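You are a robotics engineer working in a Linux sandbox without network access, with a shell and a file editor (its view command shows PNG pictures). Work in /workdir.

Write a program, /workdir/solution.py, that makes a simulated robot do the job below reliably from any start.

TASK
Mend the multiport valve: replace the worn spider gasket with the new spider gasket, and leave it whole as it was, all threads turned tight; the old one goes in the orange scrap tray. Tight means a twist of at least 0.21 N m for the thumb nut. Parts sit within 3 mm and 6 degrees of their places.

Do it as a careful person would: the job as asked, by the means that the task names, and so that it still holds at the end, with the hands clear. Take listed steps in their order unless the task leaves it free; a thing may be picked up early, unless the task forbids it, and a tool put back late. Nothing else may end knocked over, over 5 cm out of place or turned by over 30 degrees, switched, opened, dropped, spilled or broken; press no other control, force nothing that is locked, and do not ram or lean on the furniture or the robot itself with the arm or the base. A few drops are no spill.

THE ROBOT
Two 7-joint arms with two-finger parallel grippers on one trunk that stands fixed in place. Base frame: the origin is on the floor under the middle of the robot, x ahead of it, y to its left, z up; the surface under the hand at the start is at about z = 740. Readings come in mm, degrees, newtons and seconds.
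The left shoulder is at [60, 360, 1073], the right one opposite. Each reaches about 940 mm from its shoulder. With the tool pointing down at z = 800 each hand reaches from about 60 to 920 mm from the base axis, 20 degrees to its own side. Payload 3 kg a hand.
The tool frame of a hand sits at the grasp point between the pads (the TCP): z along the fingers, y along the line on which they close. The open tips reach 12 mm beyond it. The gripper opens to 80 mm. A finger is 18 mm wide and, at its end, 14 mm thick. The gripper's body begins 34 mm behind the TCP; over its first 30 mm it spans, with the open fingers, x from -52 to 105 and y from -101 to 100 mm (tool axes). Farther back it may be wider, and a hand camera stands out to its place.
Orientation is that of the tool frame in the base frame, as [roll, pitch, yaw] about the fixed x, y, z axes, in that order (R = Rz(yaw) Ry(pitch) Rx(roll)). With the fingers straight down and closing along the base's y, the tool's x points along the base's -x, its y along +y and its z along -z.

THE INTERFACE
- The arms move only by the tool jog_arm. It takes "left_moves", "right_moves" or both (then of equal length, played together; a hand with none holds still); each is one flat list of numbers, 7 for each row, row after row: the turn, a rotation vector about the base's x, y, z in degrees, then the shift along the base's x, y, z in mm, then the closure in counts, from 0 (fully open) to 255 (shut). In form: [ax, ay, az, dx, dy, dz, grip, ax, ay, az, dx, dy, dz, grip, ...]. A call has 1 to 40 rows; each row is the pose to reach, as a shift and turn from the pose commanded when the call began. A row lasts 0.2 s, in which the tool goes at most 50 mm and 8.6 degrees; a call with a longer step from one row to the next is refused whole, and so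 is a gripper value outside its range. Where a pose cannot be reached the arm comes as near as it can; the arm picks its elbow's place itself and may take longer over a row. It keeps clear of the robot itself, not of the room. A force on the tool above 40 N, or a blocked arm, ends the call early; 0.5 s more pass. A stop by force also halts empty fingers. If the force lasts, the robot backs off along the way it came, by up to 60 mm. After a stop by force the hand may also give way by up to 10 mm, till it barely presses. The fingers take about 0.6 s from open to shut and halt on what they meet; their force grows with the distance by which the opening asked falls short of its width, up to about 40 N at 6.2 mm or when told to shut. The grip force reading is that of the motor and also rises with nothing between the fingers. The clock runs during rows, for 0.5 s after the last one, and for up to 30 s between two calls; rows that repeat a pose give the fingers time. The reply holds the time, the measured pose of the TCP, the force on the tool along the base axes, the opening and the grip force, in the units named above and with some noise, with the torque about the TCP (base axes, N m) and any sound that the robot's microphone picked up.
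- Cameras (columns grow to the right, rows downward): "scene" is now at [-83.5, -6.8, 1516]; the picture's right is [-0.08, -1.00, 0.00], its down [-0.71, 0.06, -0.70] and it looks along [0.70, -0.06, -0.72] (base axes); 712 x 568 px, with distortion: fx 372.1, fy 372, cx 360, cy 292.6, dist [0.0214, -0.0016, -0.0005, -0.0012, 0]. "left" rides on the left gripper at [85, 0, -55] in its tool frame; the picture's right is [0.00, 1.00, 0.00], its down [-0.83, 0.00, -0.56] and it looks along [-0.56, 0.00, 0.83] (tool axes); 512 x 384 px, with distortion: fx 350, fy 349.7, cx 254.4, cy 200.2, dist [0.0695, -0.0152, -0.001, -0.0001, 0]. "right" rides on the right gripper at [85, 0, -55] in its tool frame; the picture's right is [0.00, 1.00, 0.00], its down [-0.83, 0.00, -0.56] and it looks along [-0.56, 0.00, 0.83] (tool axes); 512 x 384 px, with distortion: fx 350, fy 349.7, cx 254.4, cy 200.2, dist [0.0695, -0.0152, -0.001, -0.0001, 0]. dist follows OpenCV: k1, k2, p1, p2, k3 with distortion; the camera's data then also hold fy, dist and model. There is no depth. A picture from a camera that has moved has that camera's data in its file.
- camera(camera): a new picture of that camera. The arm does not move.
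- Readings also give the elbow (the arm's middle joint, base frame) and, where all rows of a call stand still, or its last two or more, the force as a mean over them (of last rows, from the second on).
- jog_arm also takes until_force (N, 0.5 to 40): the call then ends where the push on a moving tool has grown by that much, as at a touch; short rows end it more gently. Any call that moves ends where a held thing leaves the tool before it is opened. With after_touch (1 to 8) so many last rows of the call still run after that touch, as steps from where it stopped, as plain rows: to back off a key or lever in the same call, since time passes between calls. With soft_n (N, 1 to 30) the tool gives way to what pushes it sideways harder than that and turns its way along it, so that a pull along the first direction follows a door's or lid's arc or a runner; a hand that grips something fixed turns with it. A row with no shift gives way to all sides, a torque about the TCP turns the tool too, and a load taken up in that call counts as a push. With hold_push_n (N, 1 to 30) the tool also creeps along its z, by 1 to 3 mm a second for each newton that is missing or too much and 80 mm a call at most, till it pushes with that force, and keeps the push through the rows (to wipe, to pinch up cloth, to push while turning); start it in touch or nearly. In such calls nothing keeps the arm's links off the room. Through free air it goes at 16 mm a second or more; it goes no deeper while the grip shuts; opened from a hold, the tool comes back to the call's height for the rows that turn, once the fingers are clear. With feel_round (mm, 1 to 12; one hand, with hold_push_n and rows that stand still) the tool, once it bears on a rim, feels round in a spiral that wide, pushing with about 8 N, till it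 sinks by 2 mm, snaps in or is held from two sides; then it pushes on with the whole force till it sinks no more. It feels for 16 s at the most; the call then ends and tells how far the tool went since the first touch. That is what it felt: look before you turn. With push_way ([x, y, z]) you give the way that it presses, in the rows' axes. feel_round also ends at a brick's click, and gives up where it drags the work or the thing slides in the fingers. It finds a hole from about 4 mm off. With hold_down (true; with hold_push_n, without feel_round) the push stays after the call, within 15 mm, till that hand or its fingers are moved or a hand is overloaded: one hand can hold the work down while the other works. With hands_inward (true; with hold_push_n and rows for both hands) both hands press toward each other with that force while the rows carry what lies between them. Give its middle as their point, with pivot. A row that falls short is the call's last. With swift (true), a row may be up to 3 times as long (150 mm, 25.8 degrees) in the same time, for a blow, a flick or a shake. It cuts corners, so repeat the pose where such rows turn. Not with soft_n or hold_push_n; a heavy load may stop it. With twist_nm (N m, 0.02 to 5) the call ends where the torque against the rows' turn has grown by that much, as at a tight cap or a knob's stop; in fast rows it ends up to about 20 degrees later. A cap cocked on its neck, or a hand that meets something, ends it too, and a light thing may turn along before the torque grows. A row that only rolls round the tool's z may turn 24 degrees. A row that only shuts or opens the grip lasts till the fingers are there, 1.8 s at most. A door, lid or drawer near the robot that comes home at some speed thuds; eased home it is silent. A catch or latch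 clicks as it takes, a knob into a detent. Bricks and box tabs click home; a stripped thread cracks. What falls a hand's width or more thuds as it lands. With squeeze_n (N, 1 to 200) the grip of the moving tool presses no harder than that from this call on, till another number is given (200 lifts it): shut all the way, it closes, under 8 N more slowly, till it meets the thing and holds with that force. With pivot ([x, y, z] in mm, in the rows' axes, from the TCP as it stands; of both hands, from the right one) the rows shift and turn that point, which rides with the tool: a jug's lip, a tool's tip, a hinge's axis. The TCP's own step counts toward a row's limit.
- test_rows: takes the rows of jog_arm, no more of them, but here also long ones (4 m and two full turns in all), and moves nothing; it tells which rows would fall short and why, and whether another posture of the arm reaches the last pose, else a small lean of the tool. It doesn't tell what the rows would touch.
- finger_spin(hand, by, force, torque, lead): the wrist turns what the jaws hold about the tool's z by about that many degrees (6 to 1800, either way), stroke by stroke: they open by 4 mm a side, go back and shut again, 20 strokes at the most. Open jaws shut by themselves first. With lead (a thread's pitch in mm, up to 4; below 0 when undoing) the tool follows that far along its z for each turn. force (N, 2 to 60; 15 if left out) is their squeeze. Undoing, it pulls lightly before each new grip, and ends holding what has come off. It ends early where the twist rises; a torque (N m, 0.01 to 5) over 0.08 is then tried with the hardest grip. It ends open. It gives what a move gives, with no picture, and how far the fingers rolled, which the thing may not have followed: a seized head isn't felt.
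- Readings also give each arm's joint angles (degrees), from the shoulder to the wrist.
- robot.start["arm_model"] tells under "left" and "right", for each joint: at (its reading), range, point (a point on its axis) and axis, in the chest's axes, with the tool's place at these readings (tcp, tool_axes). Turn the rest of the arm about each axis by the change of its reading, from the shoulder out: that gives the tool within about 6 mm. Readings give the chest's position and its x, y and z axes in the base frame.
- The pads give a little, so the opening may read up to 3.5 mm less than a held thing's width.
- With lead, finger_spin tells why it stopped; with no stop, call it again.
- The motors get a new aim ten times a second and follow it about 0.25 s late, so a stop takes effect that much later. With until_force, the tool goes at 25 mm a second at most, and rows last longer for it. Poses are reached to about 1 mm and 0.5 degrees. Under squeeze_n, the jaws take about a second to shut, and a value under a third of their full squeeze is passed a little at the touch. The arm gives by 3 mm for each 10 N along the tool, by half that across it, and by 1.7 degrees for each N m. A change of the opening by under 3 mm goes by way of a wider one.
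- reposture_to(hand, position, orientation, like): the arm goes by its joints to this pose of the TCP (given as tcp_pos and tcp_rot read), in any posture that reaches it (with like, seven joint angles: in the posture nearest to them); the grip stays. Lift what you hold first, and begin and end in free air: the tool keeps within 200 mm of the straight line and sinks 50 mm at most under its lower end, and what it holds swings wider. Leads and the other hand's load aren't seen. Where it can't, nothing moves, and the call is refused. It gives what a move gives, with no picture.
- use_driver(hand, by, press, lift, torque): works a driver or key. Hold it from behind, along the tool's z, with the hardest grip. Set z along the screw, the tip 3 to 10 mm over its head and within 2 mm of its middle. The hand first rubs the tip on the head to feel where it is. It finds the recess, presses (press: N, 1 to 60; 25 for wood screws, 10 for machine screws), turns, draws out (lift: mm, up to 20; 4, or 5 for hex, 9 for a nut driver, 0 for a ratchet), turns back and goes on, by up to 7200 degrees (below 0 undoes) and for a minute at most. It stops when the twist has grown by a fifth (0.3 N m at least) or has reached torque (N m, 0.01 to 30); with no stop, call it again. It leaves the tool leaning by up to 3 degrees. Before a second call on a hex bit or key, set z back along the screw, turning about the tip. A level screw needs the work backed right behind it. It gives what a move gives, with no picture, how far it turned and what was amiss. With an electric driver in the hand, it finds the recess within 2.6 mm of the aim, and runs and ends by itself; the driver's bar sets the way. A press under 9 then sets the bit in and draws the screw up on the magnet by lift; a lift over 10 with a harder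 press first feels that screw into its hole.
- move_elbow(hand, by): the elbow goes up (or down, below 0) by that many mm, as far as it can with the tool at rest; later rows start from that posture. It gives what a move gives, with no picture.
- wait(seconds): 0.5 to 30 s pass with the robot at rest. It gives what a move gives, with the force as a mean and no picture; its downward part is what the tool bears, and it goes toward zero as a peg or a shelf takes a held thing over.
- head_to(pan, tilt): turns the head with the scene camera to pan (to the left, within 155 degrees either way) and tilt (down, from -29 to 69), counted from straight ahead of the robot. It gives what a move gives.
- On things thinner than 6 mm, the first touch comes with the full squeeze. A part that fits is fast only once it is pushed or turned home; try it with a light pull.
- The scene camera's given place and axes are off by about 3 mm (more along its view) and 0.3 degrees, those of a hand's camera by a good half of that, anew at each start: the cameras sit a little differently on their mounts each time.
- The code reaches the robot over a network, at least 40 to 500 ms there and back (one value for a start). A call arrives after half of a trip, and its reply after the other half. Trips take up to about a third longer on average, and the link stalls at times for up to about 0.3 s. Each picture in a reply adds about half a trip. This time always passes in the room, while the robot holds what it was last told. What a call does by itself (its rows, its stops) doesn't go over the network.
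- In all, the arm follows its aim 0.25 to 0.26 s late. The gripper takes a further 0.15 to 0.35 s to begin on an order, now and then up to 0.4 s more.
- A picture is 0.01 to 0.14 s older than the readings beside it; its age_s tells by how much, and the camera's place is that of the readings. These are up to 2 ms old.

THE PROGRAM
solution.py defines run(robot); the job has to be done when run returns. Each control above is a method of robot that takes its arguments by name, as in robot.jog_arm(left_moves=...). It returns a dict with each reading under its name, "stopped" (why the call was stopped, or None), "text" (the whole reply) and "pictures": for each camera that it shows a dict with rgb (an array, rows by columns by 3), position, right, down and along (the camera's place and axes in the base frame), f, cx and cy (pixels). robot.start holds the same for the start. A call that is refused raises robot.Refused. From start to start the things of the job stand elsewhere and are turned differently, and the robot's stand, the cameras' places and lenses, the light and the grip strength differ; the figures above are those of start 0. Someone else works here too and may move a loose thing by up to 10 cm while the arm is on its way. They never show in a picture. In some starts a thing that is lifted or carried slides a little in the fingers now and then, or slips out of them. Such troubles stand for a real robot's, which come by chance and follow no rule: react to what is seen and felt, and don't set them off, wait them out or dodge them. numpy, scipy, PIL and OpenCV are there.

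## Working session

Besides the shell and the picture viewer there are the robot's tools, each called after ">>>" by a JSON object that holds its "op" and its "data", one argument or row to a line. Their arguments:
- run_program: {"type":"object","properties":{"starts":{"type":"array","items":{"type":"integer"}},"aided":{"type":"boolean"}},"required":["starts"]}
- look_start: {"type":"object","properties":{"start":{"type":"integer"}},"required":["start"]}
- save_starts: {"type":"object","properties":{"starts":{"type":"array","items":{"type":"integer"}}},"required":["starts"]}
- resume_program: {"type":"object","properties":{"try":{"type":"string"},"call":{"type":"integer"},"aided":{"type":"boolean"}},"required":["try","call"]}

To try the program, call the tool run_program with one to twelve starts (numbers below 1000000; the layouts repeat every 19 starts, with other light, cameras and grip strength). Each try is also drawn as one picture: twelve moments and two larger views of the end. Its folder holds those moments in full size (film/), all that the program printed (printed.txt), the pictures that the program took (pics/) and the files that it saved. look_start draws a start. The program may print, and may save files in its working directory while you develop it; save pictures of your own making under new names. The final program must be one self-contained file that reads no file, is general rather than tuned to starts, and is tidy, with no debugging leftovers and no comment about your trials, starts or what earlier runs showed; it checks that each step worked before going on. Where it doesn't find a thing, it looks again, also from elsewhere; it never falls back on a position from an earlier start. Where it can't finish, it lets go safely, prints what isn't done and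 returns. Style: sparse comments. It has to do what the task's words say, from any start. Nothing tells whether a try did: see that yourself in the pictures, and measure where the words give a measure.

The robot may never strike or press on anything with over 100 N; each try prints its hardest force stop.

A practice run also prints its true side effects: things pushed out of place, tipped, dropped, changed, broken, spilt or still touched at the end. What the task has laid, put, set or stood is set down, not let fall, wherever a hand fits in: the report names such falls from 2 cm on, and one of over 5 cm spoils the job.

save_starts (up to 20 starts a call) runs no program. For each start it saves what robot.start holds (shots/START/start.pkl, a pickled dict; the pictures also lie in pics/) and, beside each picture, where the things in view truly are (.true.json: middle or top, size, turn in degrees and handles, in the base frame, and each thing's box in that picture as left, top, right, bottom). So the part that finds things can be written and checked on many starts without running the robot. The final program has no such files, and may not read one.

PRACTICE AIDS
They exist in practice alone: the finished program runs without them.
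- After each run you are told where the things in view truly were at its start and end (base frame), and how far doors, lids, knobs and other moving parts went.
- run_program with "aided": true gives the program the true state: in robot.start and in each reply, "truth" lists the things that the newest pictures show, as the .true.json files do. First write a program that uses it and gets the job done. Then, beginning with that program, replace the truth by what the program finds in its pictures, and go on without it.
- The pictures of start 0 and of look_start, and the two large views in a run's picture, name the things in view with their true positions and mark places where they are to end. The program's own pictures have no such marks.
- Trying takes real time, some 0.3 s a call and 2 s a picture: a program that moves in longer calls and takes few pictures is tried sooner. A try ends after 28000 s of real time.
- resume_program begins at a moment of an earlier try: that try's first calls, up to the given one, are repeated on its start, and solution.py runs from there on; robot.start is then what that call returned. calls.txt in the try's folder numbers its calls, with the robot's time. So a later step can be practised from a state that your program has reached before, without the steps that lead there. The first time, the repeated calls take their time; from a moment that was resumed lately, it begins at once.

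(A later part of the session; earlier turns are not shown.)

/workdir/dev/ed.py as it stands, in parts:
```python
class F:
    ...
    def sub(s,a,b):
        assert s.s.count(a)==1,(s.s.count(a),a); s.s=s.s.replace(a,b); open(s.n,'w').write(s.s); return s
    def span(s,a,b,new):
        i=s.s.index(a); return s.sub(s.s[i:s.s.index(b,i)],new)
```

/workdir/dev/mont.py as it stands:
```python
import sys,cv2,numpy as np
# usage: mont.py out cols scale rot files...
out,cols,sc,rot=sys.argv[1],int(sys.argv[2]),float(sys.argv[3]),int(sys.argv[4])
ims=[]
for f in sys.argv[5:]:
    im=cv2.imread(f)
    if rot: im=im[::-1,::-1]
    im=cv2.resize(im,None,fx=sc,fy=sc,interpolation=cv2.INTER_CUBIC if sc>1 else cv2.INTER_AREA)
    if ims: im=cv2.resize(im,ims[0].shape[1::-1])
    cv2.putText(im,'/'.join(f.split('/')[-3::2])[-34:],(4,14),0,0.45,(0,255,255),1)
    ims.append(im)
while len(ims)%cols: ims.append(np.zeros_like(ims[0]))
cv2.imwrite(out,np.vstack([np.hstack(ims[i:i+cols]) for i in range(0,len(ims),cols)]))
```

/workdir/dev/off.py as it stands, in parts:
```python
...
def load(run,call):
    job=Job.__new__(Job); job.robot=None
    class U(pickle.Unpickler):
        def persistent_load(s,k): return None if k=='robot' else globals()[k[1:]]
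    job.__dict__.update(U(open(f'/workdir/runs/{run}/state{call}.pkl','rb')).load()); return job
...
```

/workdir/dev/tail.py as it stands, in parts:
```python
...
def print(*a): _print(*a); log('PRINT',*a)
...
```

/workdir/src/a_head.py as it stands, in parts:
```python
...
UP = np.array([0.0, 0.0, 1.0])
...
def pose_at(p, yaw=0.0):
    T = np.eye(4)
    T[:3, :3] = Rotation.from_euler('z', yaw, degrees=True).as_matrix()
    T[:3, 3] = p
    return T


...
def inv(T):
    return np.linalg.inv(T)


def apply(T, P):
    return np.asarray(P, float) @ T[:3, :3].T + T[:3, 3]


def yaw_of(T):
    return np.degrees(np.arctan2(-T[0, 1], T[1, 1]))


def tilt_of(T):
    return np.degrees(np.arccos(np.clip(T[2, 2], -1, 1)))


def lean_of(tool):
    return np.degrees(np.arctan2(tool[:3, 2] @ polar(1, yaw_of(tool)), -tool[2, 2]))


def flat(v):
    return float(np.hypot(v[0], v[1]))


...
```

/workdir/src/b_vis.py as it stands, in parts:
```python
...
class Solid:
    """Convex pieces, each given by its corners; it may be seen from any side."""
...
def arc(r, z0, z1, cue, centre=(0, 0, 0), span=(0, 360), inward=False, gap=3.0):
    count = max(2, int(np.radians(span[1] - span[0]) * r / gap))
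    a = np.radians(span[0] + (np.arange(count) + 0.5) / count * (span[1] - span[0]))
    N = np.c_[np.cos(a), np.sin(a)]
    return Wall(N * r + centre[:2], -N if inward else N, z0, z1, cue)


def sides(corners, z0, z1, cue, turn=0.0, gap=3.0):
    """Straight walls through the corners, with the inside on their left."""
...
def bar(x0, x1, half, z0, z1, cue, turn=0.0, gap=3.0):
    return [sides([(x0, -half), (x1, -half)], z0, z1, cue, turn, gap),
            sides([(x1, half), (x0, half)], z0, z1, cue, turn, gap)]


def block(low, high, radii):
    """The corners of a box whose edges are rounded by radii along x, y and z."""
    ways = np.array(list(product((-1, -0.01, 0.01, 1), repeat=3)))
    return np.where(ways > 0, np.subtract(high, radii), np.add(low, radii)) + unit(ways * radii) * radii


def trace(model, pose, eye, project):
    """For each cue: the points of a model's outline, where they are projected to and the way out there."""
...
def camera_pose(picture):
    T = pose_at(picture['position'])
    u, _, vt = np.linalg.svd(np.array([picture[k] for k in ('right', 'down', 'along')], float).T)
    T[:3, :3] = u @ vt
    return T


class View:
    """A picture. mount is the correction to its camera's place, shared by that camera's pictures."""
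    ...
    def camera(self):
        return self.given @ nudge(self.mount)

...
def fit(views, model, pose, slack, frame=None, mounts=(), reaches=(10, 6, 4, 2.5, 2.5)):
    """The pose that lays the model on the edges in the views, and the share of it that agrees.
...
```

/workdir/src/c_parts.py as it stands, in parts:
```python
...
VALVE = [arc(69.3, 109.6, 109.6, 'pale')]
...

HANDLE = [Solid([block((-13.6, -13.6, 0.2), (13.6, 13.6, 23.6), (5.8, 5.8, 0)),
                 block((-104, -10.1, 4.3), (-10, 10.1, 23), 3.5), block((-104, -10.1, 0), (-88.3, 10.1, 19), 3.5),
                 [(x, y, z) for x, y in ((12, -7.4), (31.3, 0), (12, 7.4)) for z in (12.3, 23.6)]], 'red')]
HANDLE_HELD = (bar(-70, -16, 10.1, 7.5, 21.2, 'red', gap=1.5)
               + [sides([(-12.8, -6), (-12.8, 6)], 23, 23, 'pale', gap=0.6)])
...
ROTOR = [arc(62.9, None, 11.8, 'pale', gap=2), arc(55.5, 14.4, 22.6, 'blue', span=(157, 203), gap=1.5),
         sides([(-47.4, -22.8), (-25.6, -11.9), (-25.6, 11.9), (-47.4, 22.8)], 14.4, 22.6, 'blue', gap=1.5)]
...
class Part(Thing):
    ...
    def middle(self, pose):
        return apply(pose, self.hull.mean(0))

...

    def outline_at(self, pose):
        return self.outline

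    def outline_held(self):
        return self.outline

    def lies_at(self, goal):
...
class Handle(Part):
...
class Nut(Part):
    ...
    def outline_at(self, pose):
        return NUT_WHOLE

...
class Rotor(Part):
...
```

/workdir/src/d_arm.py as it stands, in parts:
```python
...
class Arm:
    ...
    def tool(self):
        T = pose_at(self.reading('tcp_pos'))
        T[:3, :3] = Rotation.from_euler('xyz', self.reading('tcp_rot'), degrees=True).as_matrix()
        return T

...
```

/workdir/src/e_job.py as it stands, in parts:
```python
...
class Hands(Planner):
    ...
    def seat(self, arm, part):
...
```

View /workdir/runs/044_start770/film.png

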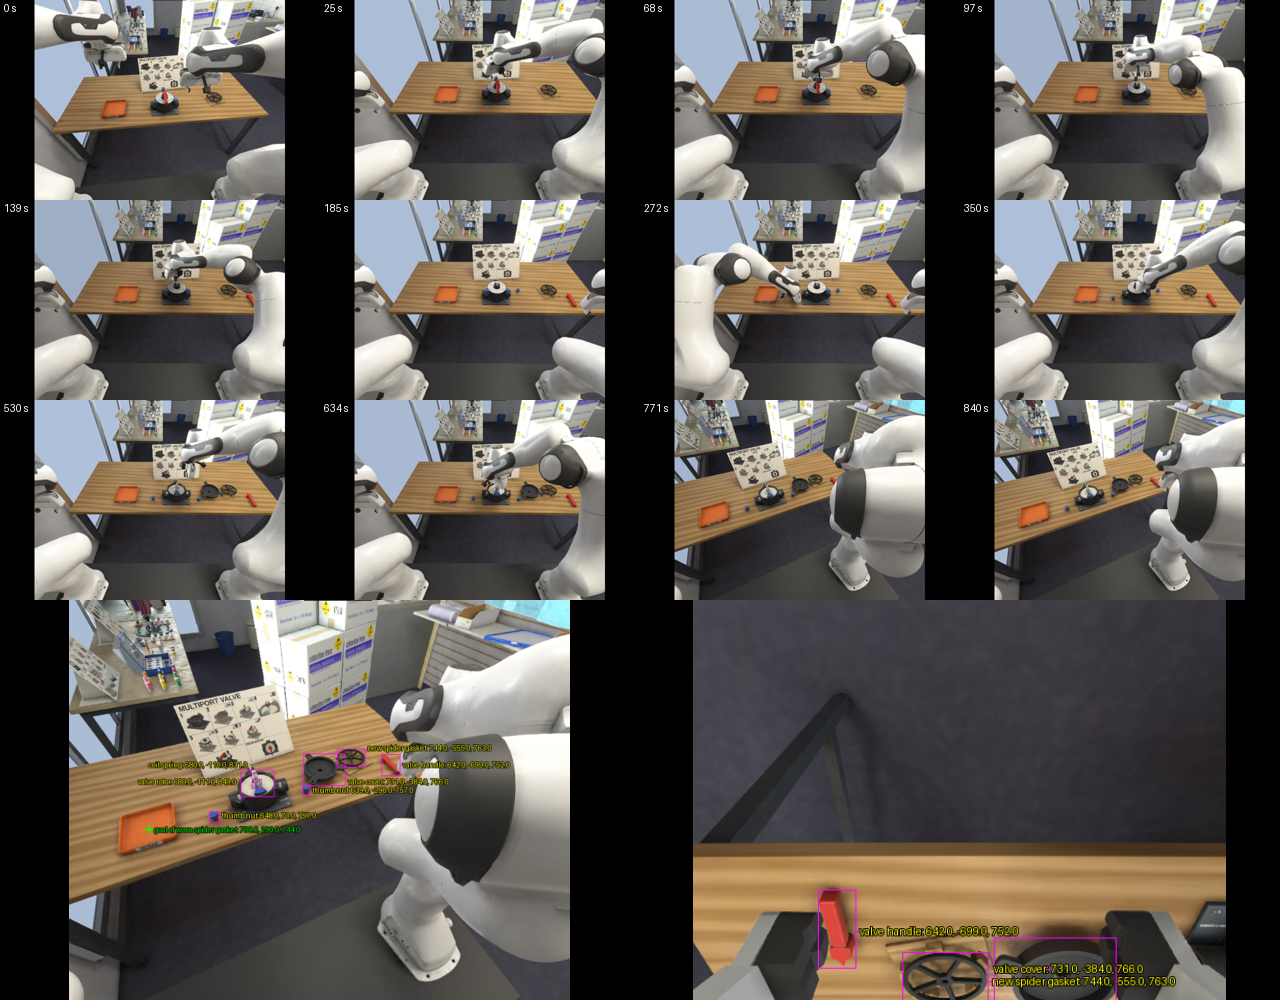

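```bash
cd /workdir; ls runs/044_start768 runs/044_start768/pics | head -150; tail -60 runs/044_start768/calls.txt | cut -c1-200; cat dev/off.py; cat dev/w50.py
```

```text
runs/044_start768:
calls.txt
film
film.png
pics
printed.txt
solution.py

runs/044_start768/pics:
000_left.json
000_left.png
000_right.json
000_right.png
000_scene.json
000_scene.png
005_scene.json
005_scene.png
008_right.json
008_right.png
010_right.json
010_right.png
013_right.json
013_right.png
015_right.json
015_right.png
018_right.json
018_right.png
026_left.json
026_left.png
029_left.json
029_left.png
031_left.json
031_left.png
035_right.json
035_right.png
047_right.json
047_right.png
076_right.json
076_right.png
105_left.json
105_left.png
132_right.json
132_right.png
145_right.json
145_right.png
157_right.json
157_right.png
163_left.json
163_left.png
171_left.json
171_left.png
177_left.json
177_left.png
179_left.json
179_left.png
182_right.json
182_right.png
184_right.json
184_right.png
191_right.json
191_right.png
199_right.json
199_right.png
201_right.json
201_right.png
204_right.json
204_right.png
206_right.json
206_right.png
208_right.json
208_right.png
213_right.json
213_right.png
221_right.json
221_right.png
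223_right.json
223_right.png
225_right.json
225_right.png
233_right.json
233_right.png
239_right.json
239_right.png
241_right.json
241_right.png
243_right.json
243_right.png
251_right.json
251_right.png
283_right.json
283_right.png
286_left.json
286_left.png
288_left.json
288_left.png
295_left.json
295_left.png
323_left.json
323_left.png
326_right.json
326_right.png
331_right.json
331_right.png
337_right.json
337_right.png
370_right.json
370_right.png
372_right.json
372_right.png
374_right.json
374_right.png
378_right.json
378_right.png
381_right.json
381_right.png
383_right.json
383_right.png
385_right.json
385_right.png
393_right.json
393_right.png
401_right.json
401_right.png
404_right.json
404_right.png
406_right.json
406_right.png
410_right.json
410_right.png
413_right.json
413_right.png
427_right.json
427_right.png
429_right.json
429_right.png
431_right.json
431_right.png
434_right.json
434_right.png
442_right.json
442_right.png
450_right.json
450_right.png
452_right.json
452_right.png
455_right.json
455_right.png
459_right.json
459_right.png
461_right.json
371 1294.7 s jog_arm
372 1296.6 s jog_arm
373 1305.0 s jog_arm
374 1305.5 s camera
375 1323.0 s jog_arm
376 1323.5 s camera
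377 1325.6 s jog_arm
378 1326.0 s camera
379 1330.0 s jog_arm
380 1330.6 s camera
381 1332.3 s jog_arm
382 1333.7 s jog_arm
383 1336.5 s jog_arm
384 1338.8 s jog_arm
385 1340.6 s jog_arm
386 1349.7 s jog_arm
387 1350.9 s jog_arm
388 1351.4 s camera
389 1353.7 s jog_arm
390 1355.2 s jog_arm
391 1357.0 s jog_arm
392 1366.3 s jog_arm
393 1368.0 s jog_arm
394 1369.9 s jog_arm
395 1371.7 s jog_arm
396 1372.3 s camera
397 1382.0 s jog_arm
398 1382.5 s camera
399 1413.7 s jog_arm
400 1414.3 s camera
401 1416.1 s jog_arm
402 1417.8 s jog_arm
403 1425.4 s jog_arm
404 1425.9 s camera
405 1456.2 s jog_arm
406 1456.8 s camera
407 1460.7 s jog_arm
408 1462.1 s jog_arm
409 1463.5 s jog_arm
410 1466.2 s jog_arm
411 1468.6 s jog_arm
412 1470.6 s jog_arm
413 1472.8 s jog_arm
414 1473.3 s camera
415 1475.7 s jog_arm
416 1477.1 s jog_arm
417 1478.5 s jog_arm
418 1480.5 s jog_arm
419 1486.7 s jog_arm
420 1488.4 s jog_arm
421 1490.3 s jog_arm
422 1492.1 s jog_arm
423 1492.7 s camera
424 1502.3 s jog_arm
425 1502.8 s camera
426 1532.8 s jog_arm
427 1533.5 s camera
428 1535.3 s jog_arm
429 1536.9 s jog_arm
430 1541.2 s jog_arm
import sys,pickle,glob,json,time,io
import numpy as np
np.set_printoptions(precision=1,suppress=True,linewidth=200)
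for f in sorted(glob.glob('/workdir/src/*.py')): exec(compile(open(f).read(),f,'exec'))
def load(run,call):
    job=Job.__new__(Job); job.robot=None
    class U(pickle.Unpickler):
        def persistent_load(s,k): return None if k=='robot' else globals()[k[1:]]
    job.__dict__.update(U(open(f'/workdir/runs/{run}/state{call}.pkl','rb')).load()); return job
def show(T): return f'{T[:3,3]} yaw {yaw_of(T):.1f} tilt {tilt_of(T):.1f} axis {T[:3,2].round(2).tolist()}'
def posed(p,axis,yaw=0):
    axis=np.array(axis,float); axis/=np.linalg.norm(axis); v=np.cross(UP,axis); a=np.degrees(np.arccos(axis[2]))
    v=v/np.linalg.norm(v)*a if np.linalg.norm(v)>1e-9 else np.array([a,0,0.])
    return nudge([*p,*v])@pose_at(0,yaw)
def trial(job,part,depth=0):
    for arm in job.nearest(part,part.pose[:3,3]):
        t=time.time(); o=sorted(job.pickups(arm,part),key=lambda o:-o[0])
        print(' '*depth,arm.side,len(o),'pickups',round(time.time()-t,1),'s')
        if o: break
    else: return
    for m,T,j,g in o[:3]: print(' '*depth,'   ',round(m),arm.aim(T),'tip',round(lean_of(g)))
    _,T,_,part.grip=o[0]; arm.p,arm.yaw,arm.lean=arm.aim(raised(T,30)); arm.load=part
    t=time.time(); o=sorted(job.setdowns(arm,part),key=lambda o:-o[0]); print(' '*depth,len(o),'setdowns',round(time.time()-t,1),'s')
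    for m,T in o[:2]: print(' '*depth,'   ',round(m),arm.aim(T),show(T@inv(part.grip)))
    arm.load=None
    if o:
        part.pose=o[0][1]@inv(part.grip)
        return tilt_of(part.pose)
import json,glob,os,cv2,numpy as np
exec(open('/workdir/dev/off.py').read())
def flipped():
  for run in ('041_start705','041_start708','028_start308','030_start501','030_start504'):
    L=[json.loads(l) for l in open(f'/workdir/runs/{run}/truth.txt')]
    C=[(i,o) for i,d in enumerate(L) for o in d['truth'] if 'cover' in o['name'] and 'centre' in o]
    c=C[-1][1]; first=min(i for i,o in C if o['tilt']>150)
    fs=sorted(glob.glob(f'/workdir/runs/{run}/pics/*.json'))[first-len(L):]; best=[]
    for f in fs:
        d=json.load(open(f))
        if 'scene' in f: continue
        q=apply(inv(camera_pose(d)),c['centre']); best.append((flat(q)/q[2],f[:-4]+'png'))
    yield run,c,[f for a,f in sorted(best) if 0<a<0.55]
if __name__=='__main__':
    out=[]
    for run,c,fs in flipped(): print(run,len(fs)); out+=fs[:3]
    os.system('python3 dev/mont.py dev/m.png 4 0.8 0 '+' '.join(out[:12]))
```

```bash
cd /workdir; cat dev/mont.py; ls runs/044_start768/pics | grep png | tail -22 | tr '\n' ' '; echo; ls runs/044_start771/pics | grep png | tail -12 | tr '\n' ' '; echo; ls runs/044_start760/pics | grep png | tail -4 | tr '\n' ' '; grep -n "HANDLE" old/solution_033.py; grep -n -A14 "^class Handle" old/solution_033.py; grep -n -A14 "def inspect" old/solution_033.py; grep -n -A8 "^HANDLE" old/solution_033.py
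```

```text
import sys,cv2,numpy as np
# usage: mont.py out cols scale rot files...
out,cols,sc,rot=sys.argv[1],int(sys.argv[2]),float(sys.argv[3]),int(sys.argv[4])
ims=[]
for f in sys.argv[5:]:
    im=cv2.imread(f)
    if rot: im=im[::-1,::-1]
    im=cv2.resize(im,None,fx=sc,fy=sc,interpolation=cv2.INTER_CUBIC if sc>1 else cv2.INTER_AREA)
    if ims: im=cv2.resize(im,ims[0].shape[1::-1])
    cv2.putText(im,'/'.join(f.split('/')[-3::2])[-34:],(4,14),0,0.45,(0,255,255),1)
    ims.append(im)
while len(ims)%cols: ims.append(np.zeros_like(ims[0]))
cv2.imwrite(out,np.vstack([np.hstack(ims[i:i+cols]) for i in range(0,len(ims),cols)]))
383_right.png 385_right.png 393_right.png 401_right.png 404_right.png 406_right.png 410_right.png 413_right.png 427_right.png 429_right.png 431_right.png 434_right.png 442_right.png 450_right.png 452_right.png 455_right.png 459_right.png 461_right.png 469_right.png 479_right.png 481_right.png 483_right.png 
638_right.png 640_right.png 654_right.png 657_right.png 671_right.png 673_right.png 675_right.png 677_right.png 684_right.png 693_right.png 695_right.png 698_right.png 
374_right.png 381_right.png 383_right.png 386_right.png 379:HANDLE = (bar(-100, -16, 10.3, 7.5, 21.2, 'red') + bar(-8, 8, 13.9, 1, 23.8, 'red', gap=2)
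383:HANDLE_HELD = (bar(-70, -16, 10.1, 7.5, 21.2, 'red', gap=1.5)
496:    outline, parked, plain, leeway = HANDLE, (0, 45, -45, 90, -90), 0.6, (2.5, 2.5, 6, 4)
502:        return HANDLE_HELD
495:class Handle(Part):
496-    outline, parked, plain, leeway = HANDLE, (0, 45, -45, 90, -90), 0.6, (2.5, 2.5, 6, 4)
497-    posts = [(x, 0, 14, 24) for x in range(-92, 21, 16)]
498-    grips, jaws, width = [((0, 0, 14.5), 0)], 45, 25.4
499-    level, entry = 137.2, 14
500-
501-    def outline_held(self):
502-        return HANDLE_HELD
503-
504-    def holds(self):
505-        return [pose_at((x, 0, 0)) @ grip for x, grip in product((0, -35, -70), super().holds())]
506-
507-
508-class Nut(Part):
509-    """Its seat is on the end of the stud; turned is how far it is screwed down from there."""
1258:    def inspect(self, arm, part):
1259-        """Looks whether a part that has been let go sits in its place."""
1260-        view, model, home = arm.snap(), part.outline_at(part.seat), raised(part.seat, -part.run)
1261-        part.pose, share = fit([view], model, home, (3,) * 6, pose_at(part.middle(home)))
1262-        if share < part.plain or not part.lies_at(part.seat):
1263-            part.pose = home
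1264-            self.find(part)
1265-        if not part.lies_at(part.seat):
1266-            raise Mishap(f'the {part.name} does not sit right')
1267-        part.pose = part.seat
1268-
1269-    def swing(self, arm, p, lean):
1270-        """The yaws between which the hand can turn a nut."""
1271-        if abs(lean) < 15:
1272-            return arm.yaw_range(p)
379:HANDLE = (bar(-100, -16, 10.3, 7.5, 21.2, 'red') + bar(-8, 8, 13.9, 1, 23.8, 'red', gap=2)
380-          + [sides([(-103.6, 6), (-103.6, -6)], 2, 21.2, 'red', gap=1.5),
381-             sides([(14, -7.3), (31.8, 0), (14, 7.3)], 13.2, 23.8, 'red', gap=2)]
382-          + [arc(6, 1, 23.8, 'red', (7.9, s * 7.9), sorted((s * 20, s * 90)), gap=2) for s in (-1, 1)])
383:HANDLE_HELD = (bar(-70, -16, 10.1, 7.5, 21.2, 'red', gap=1.5)
384-               + [sides([(-12.8, -6), (-12.8, 6)], 23, 23, 'pale', gap=0.6)])
385-
386-NUT = [arc(14.3, 20.7, 33.8, 'blue', gap=1.5), Rod(14.6, 21.5, 33, 'blue')]
387-NUT_WHOLE = [arc(14.3, 20.7, 33.8, 'azure', gap=1.5), Rod(14.6, 21.5, 33, 'azure')]
388-NUT_WHOLE += [Under(shank, 16, 20.7) for shank in (Rod(9, 0.5, 17, 'warm'), arc(8.8, 0, None, 'warm', gap=1.5))]
389-NUT_HELD = [arc(14.6, 20.7, None, 'blue', gap=1), Rod(9, 0.5, 11, 'warm'), arc(8.8, 0, None, 'warm', gap=0.7)]
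390-
391-COVER = [arc(69.3, 21.6, 21.6, 'pale')]
```

```bash
cd /workdir; cat > dev/lib2.py <<'E'
exec(open('/workdir/dev/off.py').read())
import os
LAY={0:(680,-110),3:(680,-110),10:(680,-110),1:(680,-60),11:(680,-60),18:(680,-60),2:(730,-110),9:(730,-110),15:(730,-110),16:(730,-110),4:(780,-110),13:(780,-110),5:(780,40),6:(680,40),17:(680,40),7:(730,40),8:(680,-10),12:(780,-60),14:(680,-160)}
EYE=None
def pic(f):
    d=json.load(open(f[:-4]+'.json')); d['rgb']=cv2.imread(f)[...,::-1].copy(); return d
def eye():
    T=pose_at((85,0,-55)); a=np.array([-0.5592,0,0.829]); r=np.array([0,1.,0]); T[:3,:3]=np.array([r,np.cross(a,r),a]).T; return T
class Run:
    def __init__(s,name):
        s.name=name; s.dir=f'/workdir/runs/{name}'; s.files=sorted(glob.glob(s.dir+'/pics/*.png'),key=lambda f:int(os.path.basename(f).split('_')[0]))
        s.valve=pose_at((*LAY[int(name.split('start')[1])%19],740)); s.mount={k:np.zeros(6) for k in ('left','right','scene')}
        c=s.dir+'/cal.pkl'
        if os.path.exists(c): s.valve,s.mount=pickle.load(open(c,'rb')); return
        near,far=('left','right') if s.valve[1,3]>0 else ('right','left')
        hand=[f for f in s.files[3:] if 'scene' not in f]
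        s.valve,_=fit([s.view(f) for f in hand[:5]],VALVE,s.valve,(5,5,.1,.01,.01,3),mounts=[s.mount[near]])
        fit([s.view(f) for f in hand[5:8] if far in f],VALVE,s.valve,(.01,)*6,mounts=[s.mount[far]])
        pickle.dump((s.valve,s.mount),open(c,'wb'))
    def file(s,n): return next(f for f in s.files if int(os.path.basename(f).split('_')[0])==n)
    def view(s,f,jaws=80):
        if isinstance(f,int): f=s.file(f)
        p=pic(f); k=f.split('_')[-1][:-4]
        return View(p,s.mount[k],None if k=='scene' else camera_pose(p)@inv(eye()),jaws)
def draw(view,items,scale=2):
    im=cv2.resize(view.rgb.clip(0,255).astype(np.uint8)[...,::-1],None,fx=scale,fy=scale,interpolation=cv2.INTER_CUBIC).copy()
    for model,pose,col in items:
        for _,_,uv,_ in trace(model,pose,view.camera[:3,3],view.project):
            for u in uv: cv2.circle(im,tuple(((u+.5)*scale-.5).round().astype(int).tolist()),1,col,-1)
    return im
def sheet(ims,cols,out='/workdir/dev/m.png'):
    ims=list(ims)
    while len(ims)%cols: ims.append(np.zeros_like(ims[0]))
    cv2.imwrite(out,np.vstack([np.hstack(ims[i:i+cols]) for i in range(0,len(ims),cols)]))
E
cat > dev/w51.py <<'E'
exec(open('/workdir/dev/lib2.py').read())
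OLD = (bar(-100, -16, 10.3, 7.5, 21.2, 'red') + bar(-8, 8, 13.9, 1, 23.8, 'red', gap=2)
          + [sides([(-103.6, 6), (-103.6, -6)], 2, 21.2, 'red', gap=1.5),
             sides([(14, -7.3), (31.8, 0), (14, 7.3)], 13.2, 23.8, 'red', gap=2)]
          + [arc(6, 1, 23.8, 'red', (7.9, s * 7.9), sorted((s * 20, s * 90)), gap=2) for s in (-1, 1)])
ims=[]
for d in sorted(glob.glob('runs/044_*')+glob.glob('runs/033_*')):
    if '770' in d: continue
    r=Run(os.path.basename(d)); h=Handle('h'); h.seat=r.valve@pose_at(UP*h.level)
    fs=[f for f in r.files[-25:] if 'scene' not in f]
    for k,f in enumerate(fs):
        T=camera_pose(pic(f))@inv(eye()); rel=T[:3,3]-h.seat[:3,3]
        if flat(rel)<4 and abs(rel[2]-46)<2:
            v=r.view(f,45); line=f'{r.name} {os.path.basename(f)}'
            for m in (OLD,HANDLE):
                P,s=fit([v],m,h.seat,(3,)*6,pose_at(h.middle(h.seat))); M=inv(h.seat)@P
                line+=f' | {s:.2f} {M[:3,3]} {Rotation.from_matrix(M[:3,:3]).as_rotvec(degrees=True)}'
            print(line, len(fs)-1-k)
            if '768' in d or '760' in d: ims.append(draw(v,[(HANDLE,h.seat,(0,255,0))],1.5))
sheet(ims[:4],2)
E
python3 dev/w51.py
```

```text
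033_start703 398_right.png | 0.97 [-0.8  0.5  0.7] [ 0.2 -3.5 -0. ] | 0.99 [-2.5  0.6  2.8] [ 0.4 -2.7  0. ] 0
033_start704 402_right.png | 0.96 [ 0.6  0.1 -0.1] [-0.  -3.9  0.1] | 0.89 [-1.2  0.2  2. ] [ 0.3 -3.3  0.1] 0
033_start705 237_right.png | 0.00 [-0.   1.4  1.2] [-0.1  0.3 -0.3] | 0.00 [-0.  0.  0.] [-0. -0. -0.] 21
033_start705 446_right.png | 0.93 [ 0.4 -0.3  0.8] [ 0.6 -3.7 -0.7] | 0.96 [-1.3 -0.3  3. ] [ 0.4 -2.7 -0.7] 0
033_start706 385_right.png | 0.96 [ 0.2 -0.7  0.8] [ 0.8 -3.9 -0.1] | 0.98 [-1.4 -0.5  2.9] [ 1.3 -3.  -0. ] 0
033_start707 233_right.png | 0.01 [-0.1  1.3  1.1] [-0.1  0.3 -0.4] | 0.02 [-3.  -0.3 -0.6] [-0.   0.2 -0.3] 21
033_start707 439_right.png | 0.95 [ 0.7 -0.4  0.6] [ 0.2 -3.5  0.2] | 1.00 [-1.  -0.3  2.7] [ 0.6 -2.4  0.2] 0
033_start708 506_left.png | 0.94 [0.8 0.9 0.3] [ 0.1 -3.4 -0. ] | 0.96 [-1.5  1.   2.7] [ 0.1 -2.9  0. ] 0
033_start709 209_left.png | 0.00 [-0.  -0.9  0.7] [0.1 0.2 0.3] | 0.01 [ 1.3  1.  -1.4] [0.1 0.7 0.5] 21
033_start709 379_left.png | 0.94 [-0.   0.2 -0.2] [ 1.2 -2.6  0.6] | 0.94 [-3.1 -0.2  2.6] [-0.2 -2.4  0.6] 0
033_start710 239_left.png | 0.00 [ 0.  0. -0.] [ 0. -0. -0.] | 0.00 [ 0.  0. -0.] [ 0. -0. -0.] 21
033_start710 447_left.png | 0.94 [-0.3  0.7  0.3] [ 0.1 -3.1  0. ] | 0.94 [-3.3  0.7  3.1] [-0.2 -2.8  0.1] 0
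033_start711 485_right.png | 0.95 [0.1 0.9 0.7] [ 0.7 -3.8 -0.3] | 0.95 [-2.   0.7  3. ] [ 0.  -2.5 -0.4] 0
033_start712 238_right.png | 0.00 [ 0.1 -1.2 -0.9] [ 0.1 -0.3  0.5] | 0.00 [ 0.1 -0.8 -0.6] [ 0.  -0.3  0.3] 21
033_start712 453_right.png | 0.95 [ 0.6 -0.1  0.6] [ 0.5 -3.6 -0.2] | 0.99 [-1.5 -0.1  3. ] [ 0.5 -3.  -0.2] 0
033_start713 210_right.png | 0.01 [-0.1  1.4  1.2] [-0.1  0.4 -0.4] | 0.01 [-3.2  0.6  0.2] [ 0.  -0.1  0. ] 21
033_start713 373_right.png | 0.96 [-0.3 -0.3  0.4] [ 0.6 -3.2 -0.5] | 0.98 [-2.6 -0.3  2.8] [ 0.4 -2.5 -0.4] 0
033_start714 215_right.png | 0.00 [0. 0. 0.] [ 0. -0. -0.] | 0.01 [ 1.3 -1.  -1.4] [-0.1  0.7 -0.5] 21
044_start760 209_right.png | 0.00 [0. 0. 0.] [0. 0. 0.] | 0.00 [ 0. -0. -0.] [-0.  0. -0.] 23
044_start760 381_right.png | 0.95 [ 0.3 -0.2  0.4] [ 0.2 -3.  -0.1] | 0.99 [-1.8 -0.2  2.6] [ 0.2 -2.4 -0.1] 2
044_start761 213_right.png | 0.00 [-0.4 -0.6 -0.8] [-0.   0.4 -0.3] | 0.01 [0. 0. 0.] [ 0. -0.  0.] 23
044_start761 386_right.png | 0.91 [ 0.9 -0.2  0.8] [ 0.3 -3.6  0.3] | 0.96 [-0.7 -0.2  3. ] [ 0.2 -2.8  0.3] 2
044_start762 257_right.png | 0.00 [-0.  0.  0.] [0. 0. 0.] | 0.01 [ 1.3 -1.1 -1.5] [-0.   0.6 -0.5] 23
044_start762 426_right.png | 0.93 [-1.2  0.8  1. ] [-0.2 -3.2 -0. ] | 0.95 [-2.8  0.8  3. ] [-0.1 -2.4  0. ] 2
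044_start763 213_right.png | 0.01 [0.  0.1 0.1] [ 0.  -0.1  0. ] | 0.02 [-2.4  2.3  1.8] [-0.1 -1.   1.1] 23
044_start763 385_right.png | 0.89 [ 0.4 -0.5  0.7] [ 0.4 -3.5 -0. ] | 0.94 [-1.8 -0.5  3. ] [ 0.2 -2.9 -0. ] 2
044_start764 277_right.png | 0.00 [0. 0. 0.] [-0. -0.  0.] | 0.02 [-3.5  0.7  0.1] [-0.  -0.1  0.1] 23
044_start764 499_right.png | 0.94 [ 0.3 -0.3  0.6] [ 0.  -3.4  0.9] | 0.97 [-1.8 -0.3  2.9] [-0.2 -2.8  0.9] 2
044_start765 251_left.png | 0.00 [0. 0. 0.] [-0. -0. -0.] | 0.02 [-3.7 -0.1 -0.3] [-0.   0.2  0.3] 23
044_start765 489_left.png | 0.94 [-0.5  0.6  0.5] [ 0.1 -3.5  0.2] | 1.00 [-2.7  0.5  2.9] [-0.2 -2.6  0.1] 2
044_start766 432_left.png | 1.00 [-0.7  0.3  0.6] [ 0.  -3.6 -0.3] | 0.99 [-2.6  0.4  2.8] [ 0.5 -2.7 -0.3] 2
044_start767 460_left.png | 0.95 [-0.1 -0.7  0.2] [-0.  -3.1  1. ] | 0.98 [-2.  -0.7  2.4] [ 0.3 -2.1  1. ] 0
044_start768 401_right.png | 0.94 [0.4 0.4 0.7] [ 0.3 -3.1  0.1] | 0.95 [-1.8  0.3  3.1] [-0.2 -2.4  0.1] 18
044_start768 450_right.png | 0.94 [0.3 0.5 0.7] [ 0.3 -3.3  0.7] | 0.98 [-1.7  0.4  3. ] [-0.  -2.4  0.7] 8
044_start768 479_right.png | 0.94 [-0.2  1.3  0.4] [ 0.2 -3.1  0.7] | 0.95 [-2.5  1.1  3. ] [-0.6 -2.5  0.7] 2
044_start769 240_right.png | 0.00 [0.5 0.9 1.2] [ 0.1 -0.6  0.4] | 0.01 [-0.1  0.4  0.4] [ 0.   0.2 -0.1] 23
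044_start769 457_right.png | 0.95 [0.3 0.6 0.7] [ 0.4 -3.2 -0.4] | 0.97 [-1.7  0.6  3. ] [ 0.3 -2.5 -0.4] 2
044_start771 602_right.png | 0.90 [-0.2  0.3  0.7] [ 0.2 -3.2  0.3] | 0.93 [-2.7  0.3  3.2] [-0.1 -2.6  0.4] 20
044_start771 693_right.png | 0.94 [-0.8 -0.5  0.6] [-0.4 -3.2  0. ] | 0.97 [-3.3 -0.2  3.1] [-0.1 -2.6  0.1] 2
```

```bash
cd /workdir; cat dev/ed.py; python3 - <<'E'
exec(open('dev/ed.py').read())
f=F('src/c_parts.py')
f.span("HANDLE = [Solid(", "HANDLE_HELD = (", """HANDLE = (bar(-100, -16, 10.3, 7.5, 21.2, 'red') + bar(-8, 8, 13.9, 1, 23.8, 'red', gap=2)
          + [sides([(-103.6, 6), (-103.6, -6)], 2, 21.2, 'red', gap=1.5),
             sides([(14, -7.3), (31.8, 0), (14, 7.3)], 13.2, 23.8, 'red', gap=2)]
          + [arc(6, 1, 23.8, 'red', (7.9, s * 7.9), sorted((s * 20, s * 90)), gap=2) for s in (-1, 1)])
HANDLE_WHOLE = [Solid([block((-13.8, -13.8, 0.2), (13.8, 13.8, 23.8), (5.8, 5.8, 0)),
                       block((-104, -10.3, 4.3), (-10, 10.3, 23), 3), block((-104, -10.3, 0), (-88.3, 10.3, 19), 3),
                       [(x, y, z) for x, y in ((12, -7.4), (31.3, 0), (12, 7.4)) for z in (12.3, 23.8)]], 'red')]
""")
f.sub("""    def outline_held(self):
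        return HANDLE_HELD
""","""    def outline_at(self, pose):
        return HANDLE if tilt_of(pose) < 20 else HANDLE_WHOLE

    def outline_held(self):
        return HANDLE_HELD
""")
E
sed -n 8,24p src/c_parts.py; ls runs/044_start764/pics | grep png | sed -n 22,48p | tr '\n' ' '
```

```text
class F:
    def __init__(s,n): s.n='/workdir/'+n; s.s=open(s.n).read()
    def sub(s,a,b):
        assert s.s.count(a)==1,(s.s.count(a),a); s.s=s.s.replace(a,b); open(s.n,'w').write(s.s); return s
    def span(s,a,b,new):
        i=s.s.index(a); return s.sub(s.s[i:s.s.index(b,i)],new)

VALVE = [arc(69.3, 109.6, 109.6, 'pale')]
VALVE += [arc(14.3, 116.7, 129.8, 'blue', polar(STUD_CIRCLE, a), gap=2) for a in NUT_ANGLES]

HANDLE = (bar(-100, -16, 10.3, 7.5, 21.2, 'red') + bar(-8, 8, 13.9, 1, 23.8, 'red', gap=2)
          + [sides([(-103.6, 6), (-103.6, -6)], 2, 21.2, 'red', gap=1.5),
             sides([(14, -7.3), (31.8, 0), (14, 7.3)], 13.2, 23.8, 'red', gap=2)]
          + [arc(6, 1, 23.8, 'red', (7.9, s * 7.9), sorted((s * 20, s * 90)), gap=2) for s in (-1, 1)])
HANDLE_WHOLE = [Solid([block((-13.8, -13.8, 0.2), (13.8, 13.8, 23.8), (5.8, 5.8, 0)),
                       block((-104, -10.3, 4.3), (-10, 10.3, 23), 3), block((-104, -10.3, 0), (-88.3, 10.3, 19), 3),
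                       [(x, y, z) for x, y in ((12, -7.4), (31.3, 0), (12, 7.4)) for z in (12.3, 23.8)]], 'red')]
HANDLE_HELD = (bar(-70, -16, 10.1, 7.5, 21.2, 'red', gap=1.5)
               + [sides([(-12.8, -6), (-12.8, 6)], 23, 23, 'pale', gap=0.6)])

NUT = [arc(14.3, 20.7, 33.8, 'blue', gap=1.5), Rod(14.6, 21.5, 33, 'blue')]
NUT_WHOLE = [arc(14.3, 20.7, 33.8, 'azure', gap=1.5), Rod(14.6, 21.5, 33, 'azure')]
NUT_WHOLE += [Under(shank, 16, 20.7) for shank in (Rod(9, 0.5, 17, 'warm'), arc(8.8, 0, None, 'warm', gap=1.5))]
203_left.png 205_left.png 208_right.png 211_right.png 218_right.png 226_right.png 229_right.png 231_right.png 233_right.png 235_right.png 243_right.png 251_right.png 254_right.png 256_right.png 260_right.png 263_right.png 265_right.png 267_right.png 269_right.png 277_right.png 287_right.png 289_right.png 291_right.png 298_right.png 306_right.png 308_right.png 310_right.png 
```

```bash
cd /workdir; cat > dev/w52.py <<'E'
exec(open('/workdir/dev/lib2.py').read())
r=Run('044_start764'); p=Rotor('r'); p.seat=r.valve@pose_at(UP*p.level); ims=[]
for n,j in ((233,80),(235,34),(243,17),(251,34),(254,80),(256,80),(260,80),(287,34)):
    v=r.view(n,j); P,s=fit([v],ROTOR,p.seat,(3,)*6,pose_at(p.middle(p.seat))); M=inv(p.seat)@P
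    print(n,f'{s:.2f} {M[:3,3]} {Rotation.from_matrix(M[:3,:3]).as_rotvec(degrees=True)}', v.tool[:3,3],round(yaw_of(v.tool)),round(lean_of(v.tool)))
    ims.append(draw(v,[(ROTOR,p.seat,(0,255,0))],0.9))
sheet(ims,4)
E
python3 dev/w52.py
```

```text
233 0.00 [0. 0. 0.] [-0. -0.  0.] [ 709.5 -712.5  892.7] -28 1
235 0.00 [0. 0. 0.] [-0. -0.  0.] [ 750.5 -728.3  847.7] 90 1
243 0.06 [1.6 0.8 4.3] [ 4.3 -0.9  0.2] [ 780.8 -107.9  922.6] 90 0
251 0.93 [ 1.1  0.7 -0.4] [-0.  -0.5  4.9] [ 781.7 -108.2  915.1] 92 1
254 1.00 [ 0.8  0.6 -2.3] [1.5 0.1 4. ] [ 763.9 -113.9 1031.9] -161 -30
256 0.94 [ 2.5  0.3 -1.3] [-0.2 -0.9  5. ] [ 750.1 -119.3  948. ] 19 0
260 1.00 [ 0.6  0.7 -2.2] [2.2 0.4 3.7] [ 763.9 -112.3 1030. ] -161 -30
287 0.92 [ 1.   1.3 -1.1] [-0.4 -0.3  2.2] [ 781.9 -107.1  913.4] 92 0
```

```bash
cd /workdir; cat > dev/w53.py <<'E'
exec(open('/workdir/dev/lib2.py').read())
def cases():
  for run in ('044_start770','041_start705','041_start708','028_start308','030_start501','030_start504'):
    r=Run(run)
    if '770' in run: c={'centre':[731,-384,766]}; fs=r.files[-38:]
    else:
        L=[json.loads(l) for l in open(f'/workdir/runs/{run}/truth.txt')]
        C=[(i,o) for i,d in enumerate(L) for o in d['truth'] if 'cover' in o['name'] and 'centre' in o]
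        c=C[-1][1]; first=min(i for i,o in C if o['tilt']>150); fs=r.files[first-len(L):]
    best=[]
    for f in fs:
        if 'scene' in f: continue
        q=apply(inv(camera_pose(json.load(open(f[:-3]+'json')))),c['centre']); best.append((flat(q)/q[2],f,q[2]))
    yield r,c,[(f,d) for a,f,d in sorted(best) if 0<a<0.55]
if __name__=='__main__':
    ims=[]
    for r,c,fs in cases():
        print(r.name,c,[(os.path.basename(f),round(d)) for f,d in fs])
        ims+=[draw(r.view(f),[],1.0) for f,d in sorted(fs,key=lambda x:x[1])[:2]]
    sheet(ims[:9],3)
E
python3 dev/w53.py; ls runs/044_start770/pics | grep png | tr '\n' ' '
```

```text
044_start770 {'centre': [731, -384, 766]} [('195_right.png', 295), ('206_right.png', 283), ('254_right.png', 292), ('204_right.png', 353), ('210_right.png', 238), ('256_right.png', 245), ('258_right.png', 244), ('208_right.png', 234), ('199_right.png', 246), ('197_right.png', 244), ('213_right.png', 222), ('260_right.png', 232), ('202_right.png', 230), ('251_right.png', 355), ('193_right.png', 369)]
041_start705 {'name': 'valve cover', 'centre': [639.0, -334.0, 767.0], 'size': [187.0, 177.0, 47.0], 'yaw': 166.0, 'tilt': 174, 'foot_top_z': [730.0, 803.0]} [('239_right.png', 240), ('243_right.png', 206), ('241_right.png', 205), ('271_right.png', 360), ('237_right.png', 352), ('274_right.png', 361), ('333_right.png', 364), ('313_right.png', 366), ('311_right.png', 365), ('293_right.png', 367), ('291_right.png', 366), ('330_right.png', 365), ('256_right.png', 364)]
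041_start708 {'name': 'valve cover', 'centre': [839.0, 299.0, 765.0], 'size': [187.0, 177.0, 47.0], 'yaw': 68.0, 'tilt': 177, 'foot_top_z': [737.0, 792.0]} [('275_left.png', 213), ('271_left.png', 259), ('273_left.png', 246), ('277_left.png', 197), ('267_left.png', 358), ('269_left.png', 346), ('284_left.png', 416), ('293_left.png', 420), ('253_left.png', 354), ('355_left.png', 420), ('317_left.png', 420)]
000_left.png 000_right.png 000_scene.png 005_scene.png 008_right.png 010_right.png 013_right.png 015_right.png 018_right.png 026_left.png 029_left.png 031_left.png 035_right.png 046_right.png 078_right.png 106_left.png 132_right.png 146_right.png 149_right.png 151_right.png 153_right.png 155_right.png 157_right.png 160_right.png 162_right.png 164_right.png 166_right.png 168_right.png 171_right.png 173_right.png 175_right.png 178_right.png 180_right.png 182_right.png 184_right.png 186_right.png 189_right.png 191_right.png 193_right.png 195_right.png 197_right.png 199_right.png 202_right.png 204_right.png 206_right.png 208_right.png 210_right.png 213_right.png 216_scene.png 219_right.png 221_right.png 224_right.png 226_right.png 228_right.png 230_right.png 235_scene.png 238_right.png 240_right.png 243_right.png 245_right.png 247_right.png 249_right.png 251_right.png 254_right.png 256_right.png 258_right.png 260_right.png 263_scene.png 266_right.png 268_right.png 270_right.png 272_right.png 275_right.png 277_right.png Traceback (most recent call last):
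  File "/workdir/dev/w53.py", line 17, in <module>
    for r,c,fs in cases():
                  ~~~~~^^
  File "/workdir/dev/w53.py", line 4, in cases
    r=Run(run)
  File "<string>", line 17, in __init__
  File "/workdir/src/b_vis.py", line 253, in fit
    strength = np.concatenate([e[:, 7] for e in found])
ValueError: need at least one array to concatenate
```

```bash
cd /workdir; sed -i 's/^        fit(\[s.view(f) for f in hand\[5:8\] if far in f\]/        if far in hand[5]: fit([s.view(f) for f in hand[5:8] if far in f]/' dev/lib2.py; python3 dev/w53.py | cut -c1-300
```

```text
044_start770 {'centre': [731, -384, 766]} [('195_right.png', 295), ('206_right.png', 283), ('254_right.png', 292), ('204_right.png', 353), ('210_right.png', 238), ('256_right.png', 245), ('258_right.png', 244), ('208_right.png', 234), ('199_right.png', 246), ('197_right.png', 244), ('213_right.png',
041_start705 {'name': 'valve cover', 'centre': [639.0, -334.0, 767.0], 'size': [187.0, 177.0, 47.0], 'yaw': 166.0, 'tilt': 174, 'foot_top_z': [730.0, 803.0]} [('239_right.png', 240), ('243_right.png', 206), ('241_right.png', 205), ('271_right.png', 360), ('237_right.png', 352), ('274_right.png', 361
041_start708 {'name': 'valve cover', 'centre': [839.0, 299.0, 765.0], 'size': [187.0, 177.0, 47.0], 'yaw': 68.0, 'tilt': 177, 'foot_top_z': [737.0, 792.0]} [('275_left.png', 213), ('271_left.png', 259), ('273_left.png', 246), ('277_left.png', 197), ('267_left.png', 358), ('269_left.png', 346), ('284Traceback (most recent call last):
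  File "/workdir/dev/w53.py", line 17, in <module>
    for r,c,fs in cases():
                  ~~~~~^^
  File "/workdir/dev/w53.py", line 4, in cases
    r=Run(run)
  File "<string>", line 17, in __init__
  File "/workdir/src/b_vis.py", line 253, in fit
    strength = np.concatenate([e[:, 7] for e in found])
ValueError: need at least one array to concatenate
```

```bash
cd /workdir; ls runs/028_start308 runs/030_start501 | head -30; sed -i "s/,'028_start308','030_start501','030_start504'//" dev/w53.py; sed -i 's/\[:2\]\]/[:3]]/' dev/w53.py; python3 dev/w53.py | cut -c1-100
```

```text
runs/028_start308:
calls.txt
film.png
log.txt
printed.txt
solution.py
state129.pkl
state226.pkl
state27.pkl
state41.pkl
state86.pkl
truth.txt

runs/030_start501:
calls.txt
film.png
log.txt
printed.txt
solution.py
state101.pkl
state175.pkl
state222.pkl
state26.pkl
state274.pkl
state291.pkl
state365.pkl
state38.pkl
state384.pkl
state80.pkl
truth.txt
044_start770 {'centre': [731, -384, 766]} [('195_right.png', 295), ('206_right.png', 283), ('254_rig
041_start705 {'name': 'valve cover', 'centre': [639.0, -334.0, 767.0], 'size': [187.0, 177.0, 47.0],
041_start708 {'name': 'valve cover', 'centre': [839.0, 299.0, 765.0], 'size': [187.0, 177.0, 47.0], 
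```

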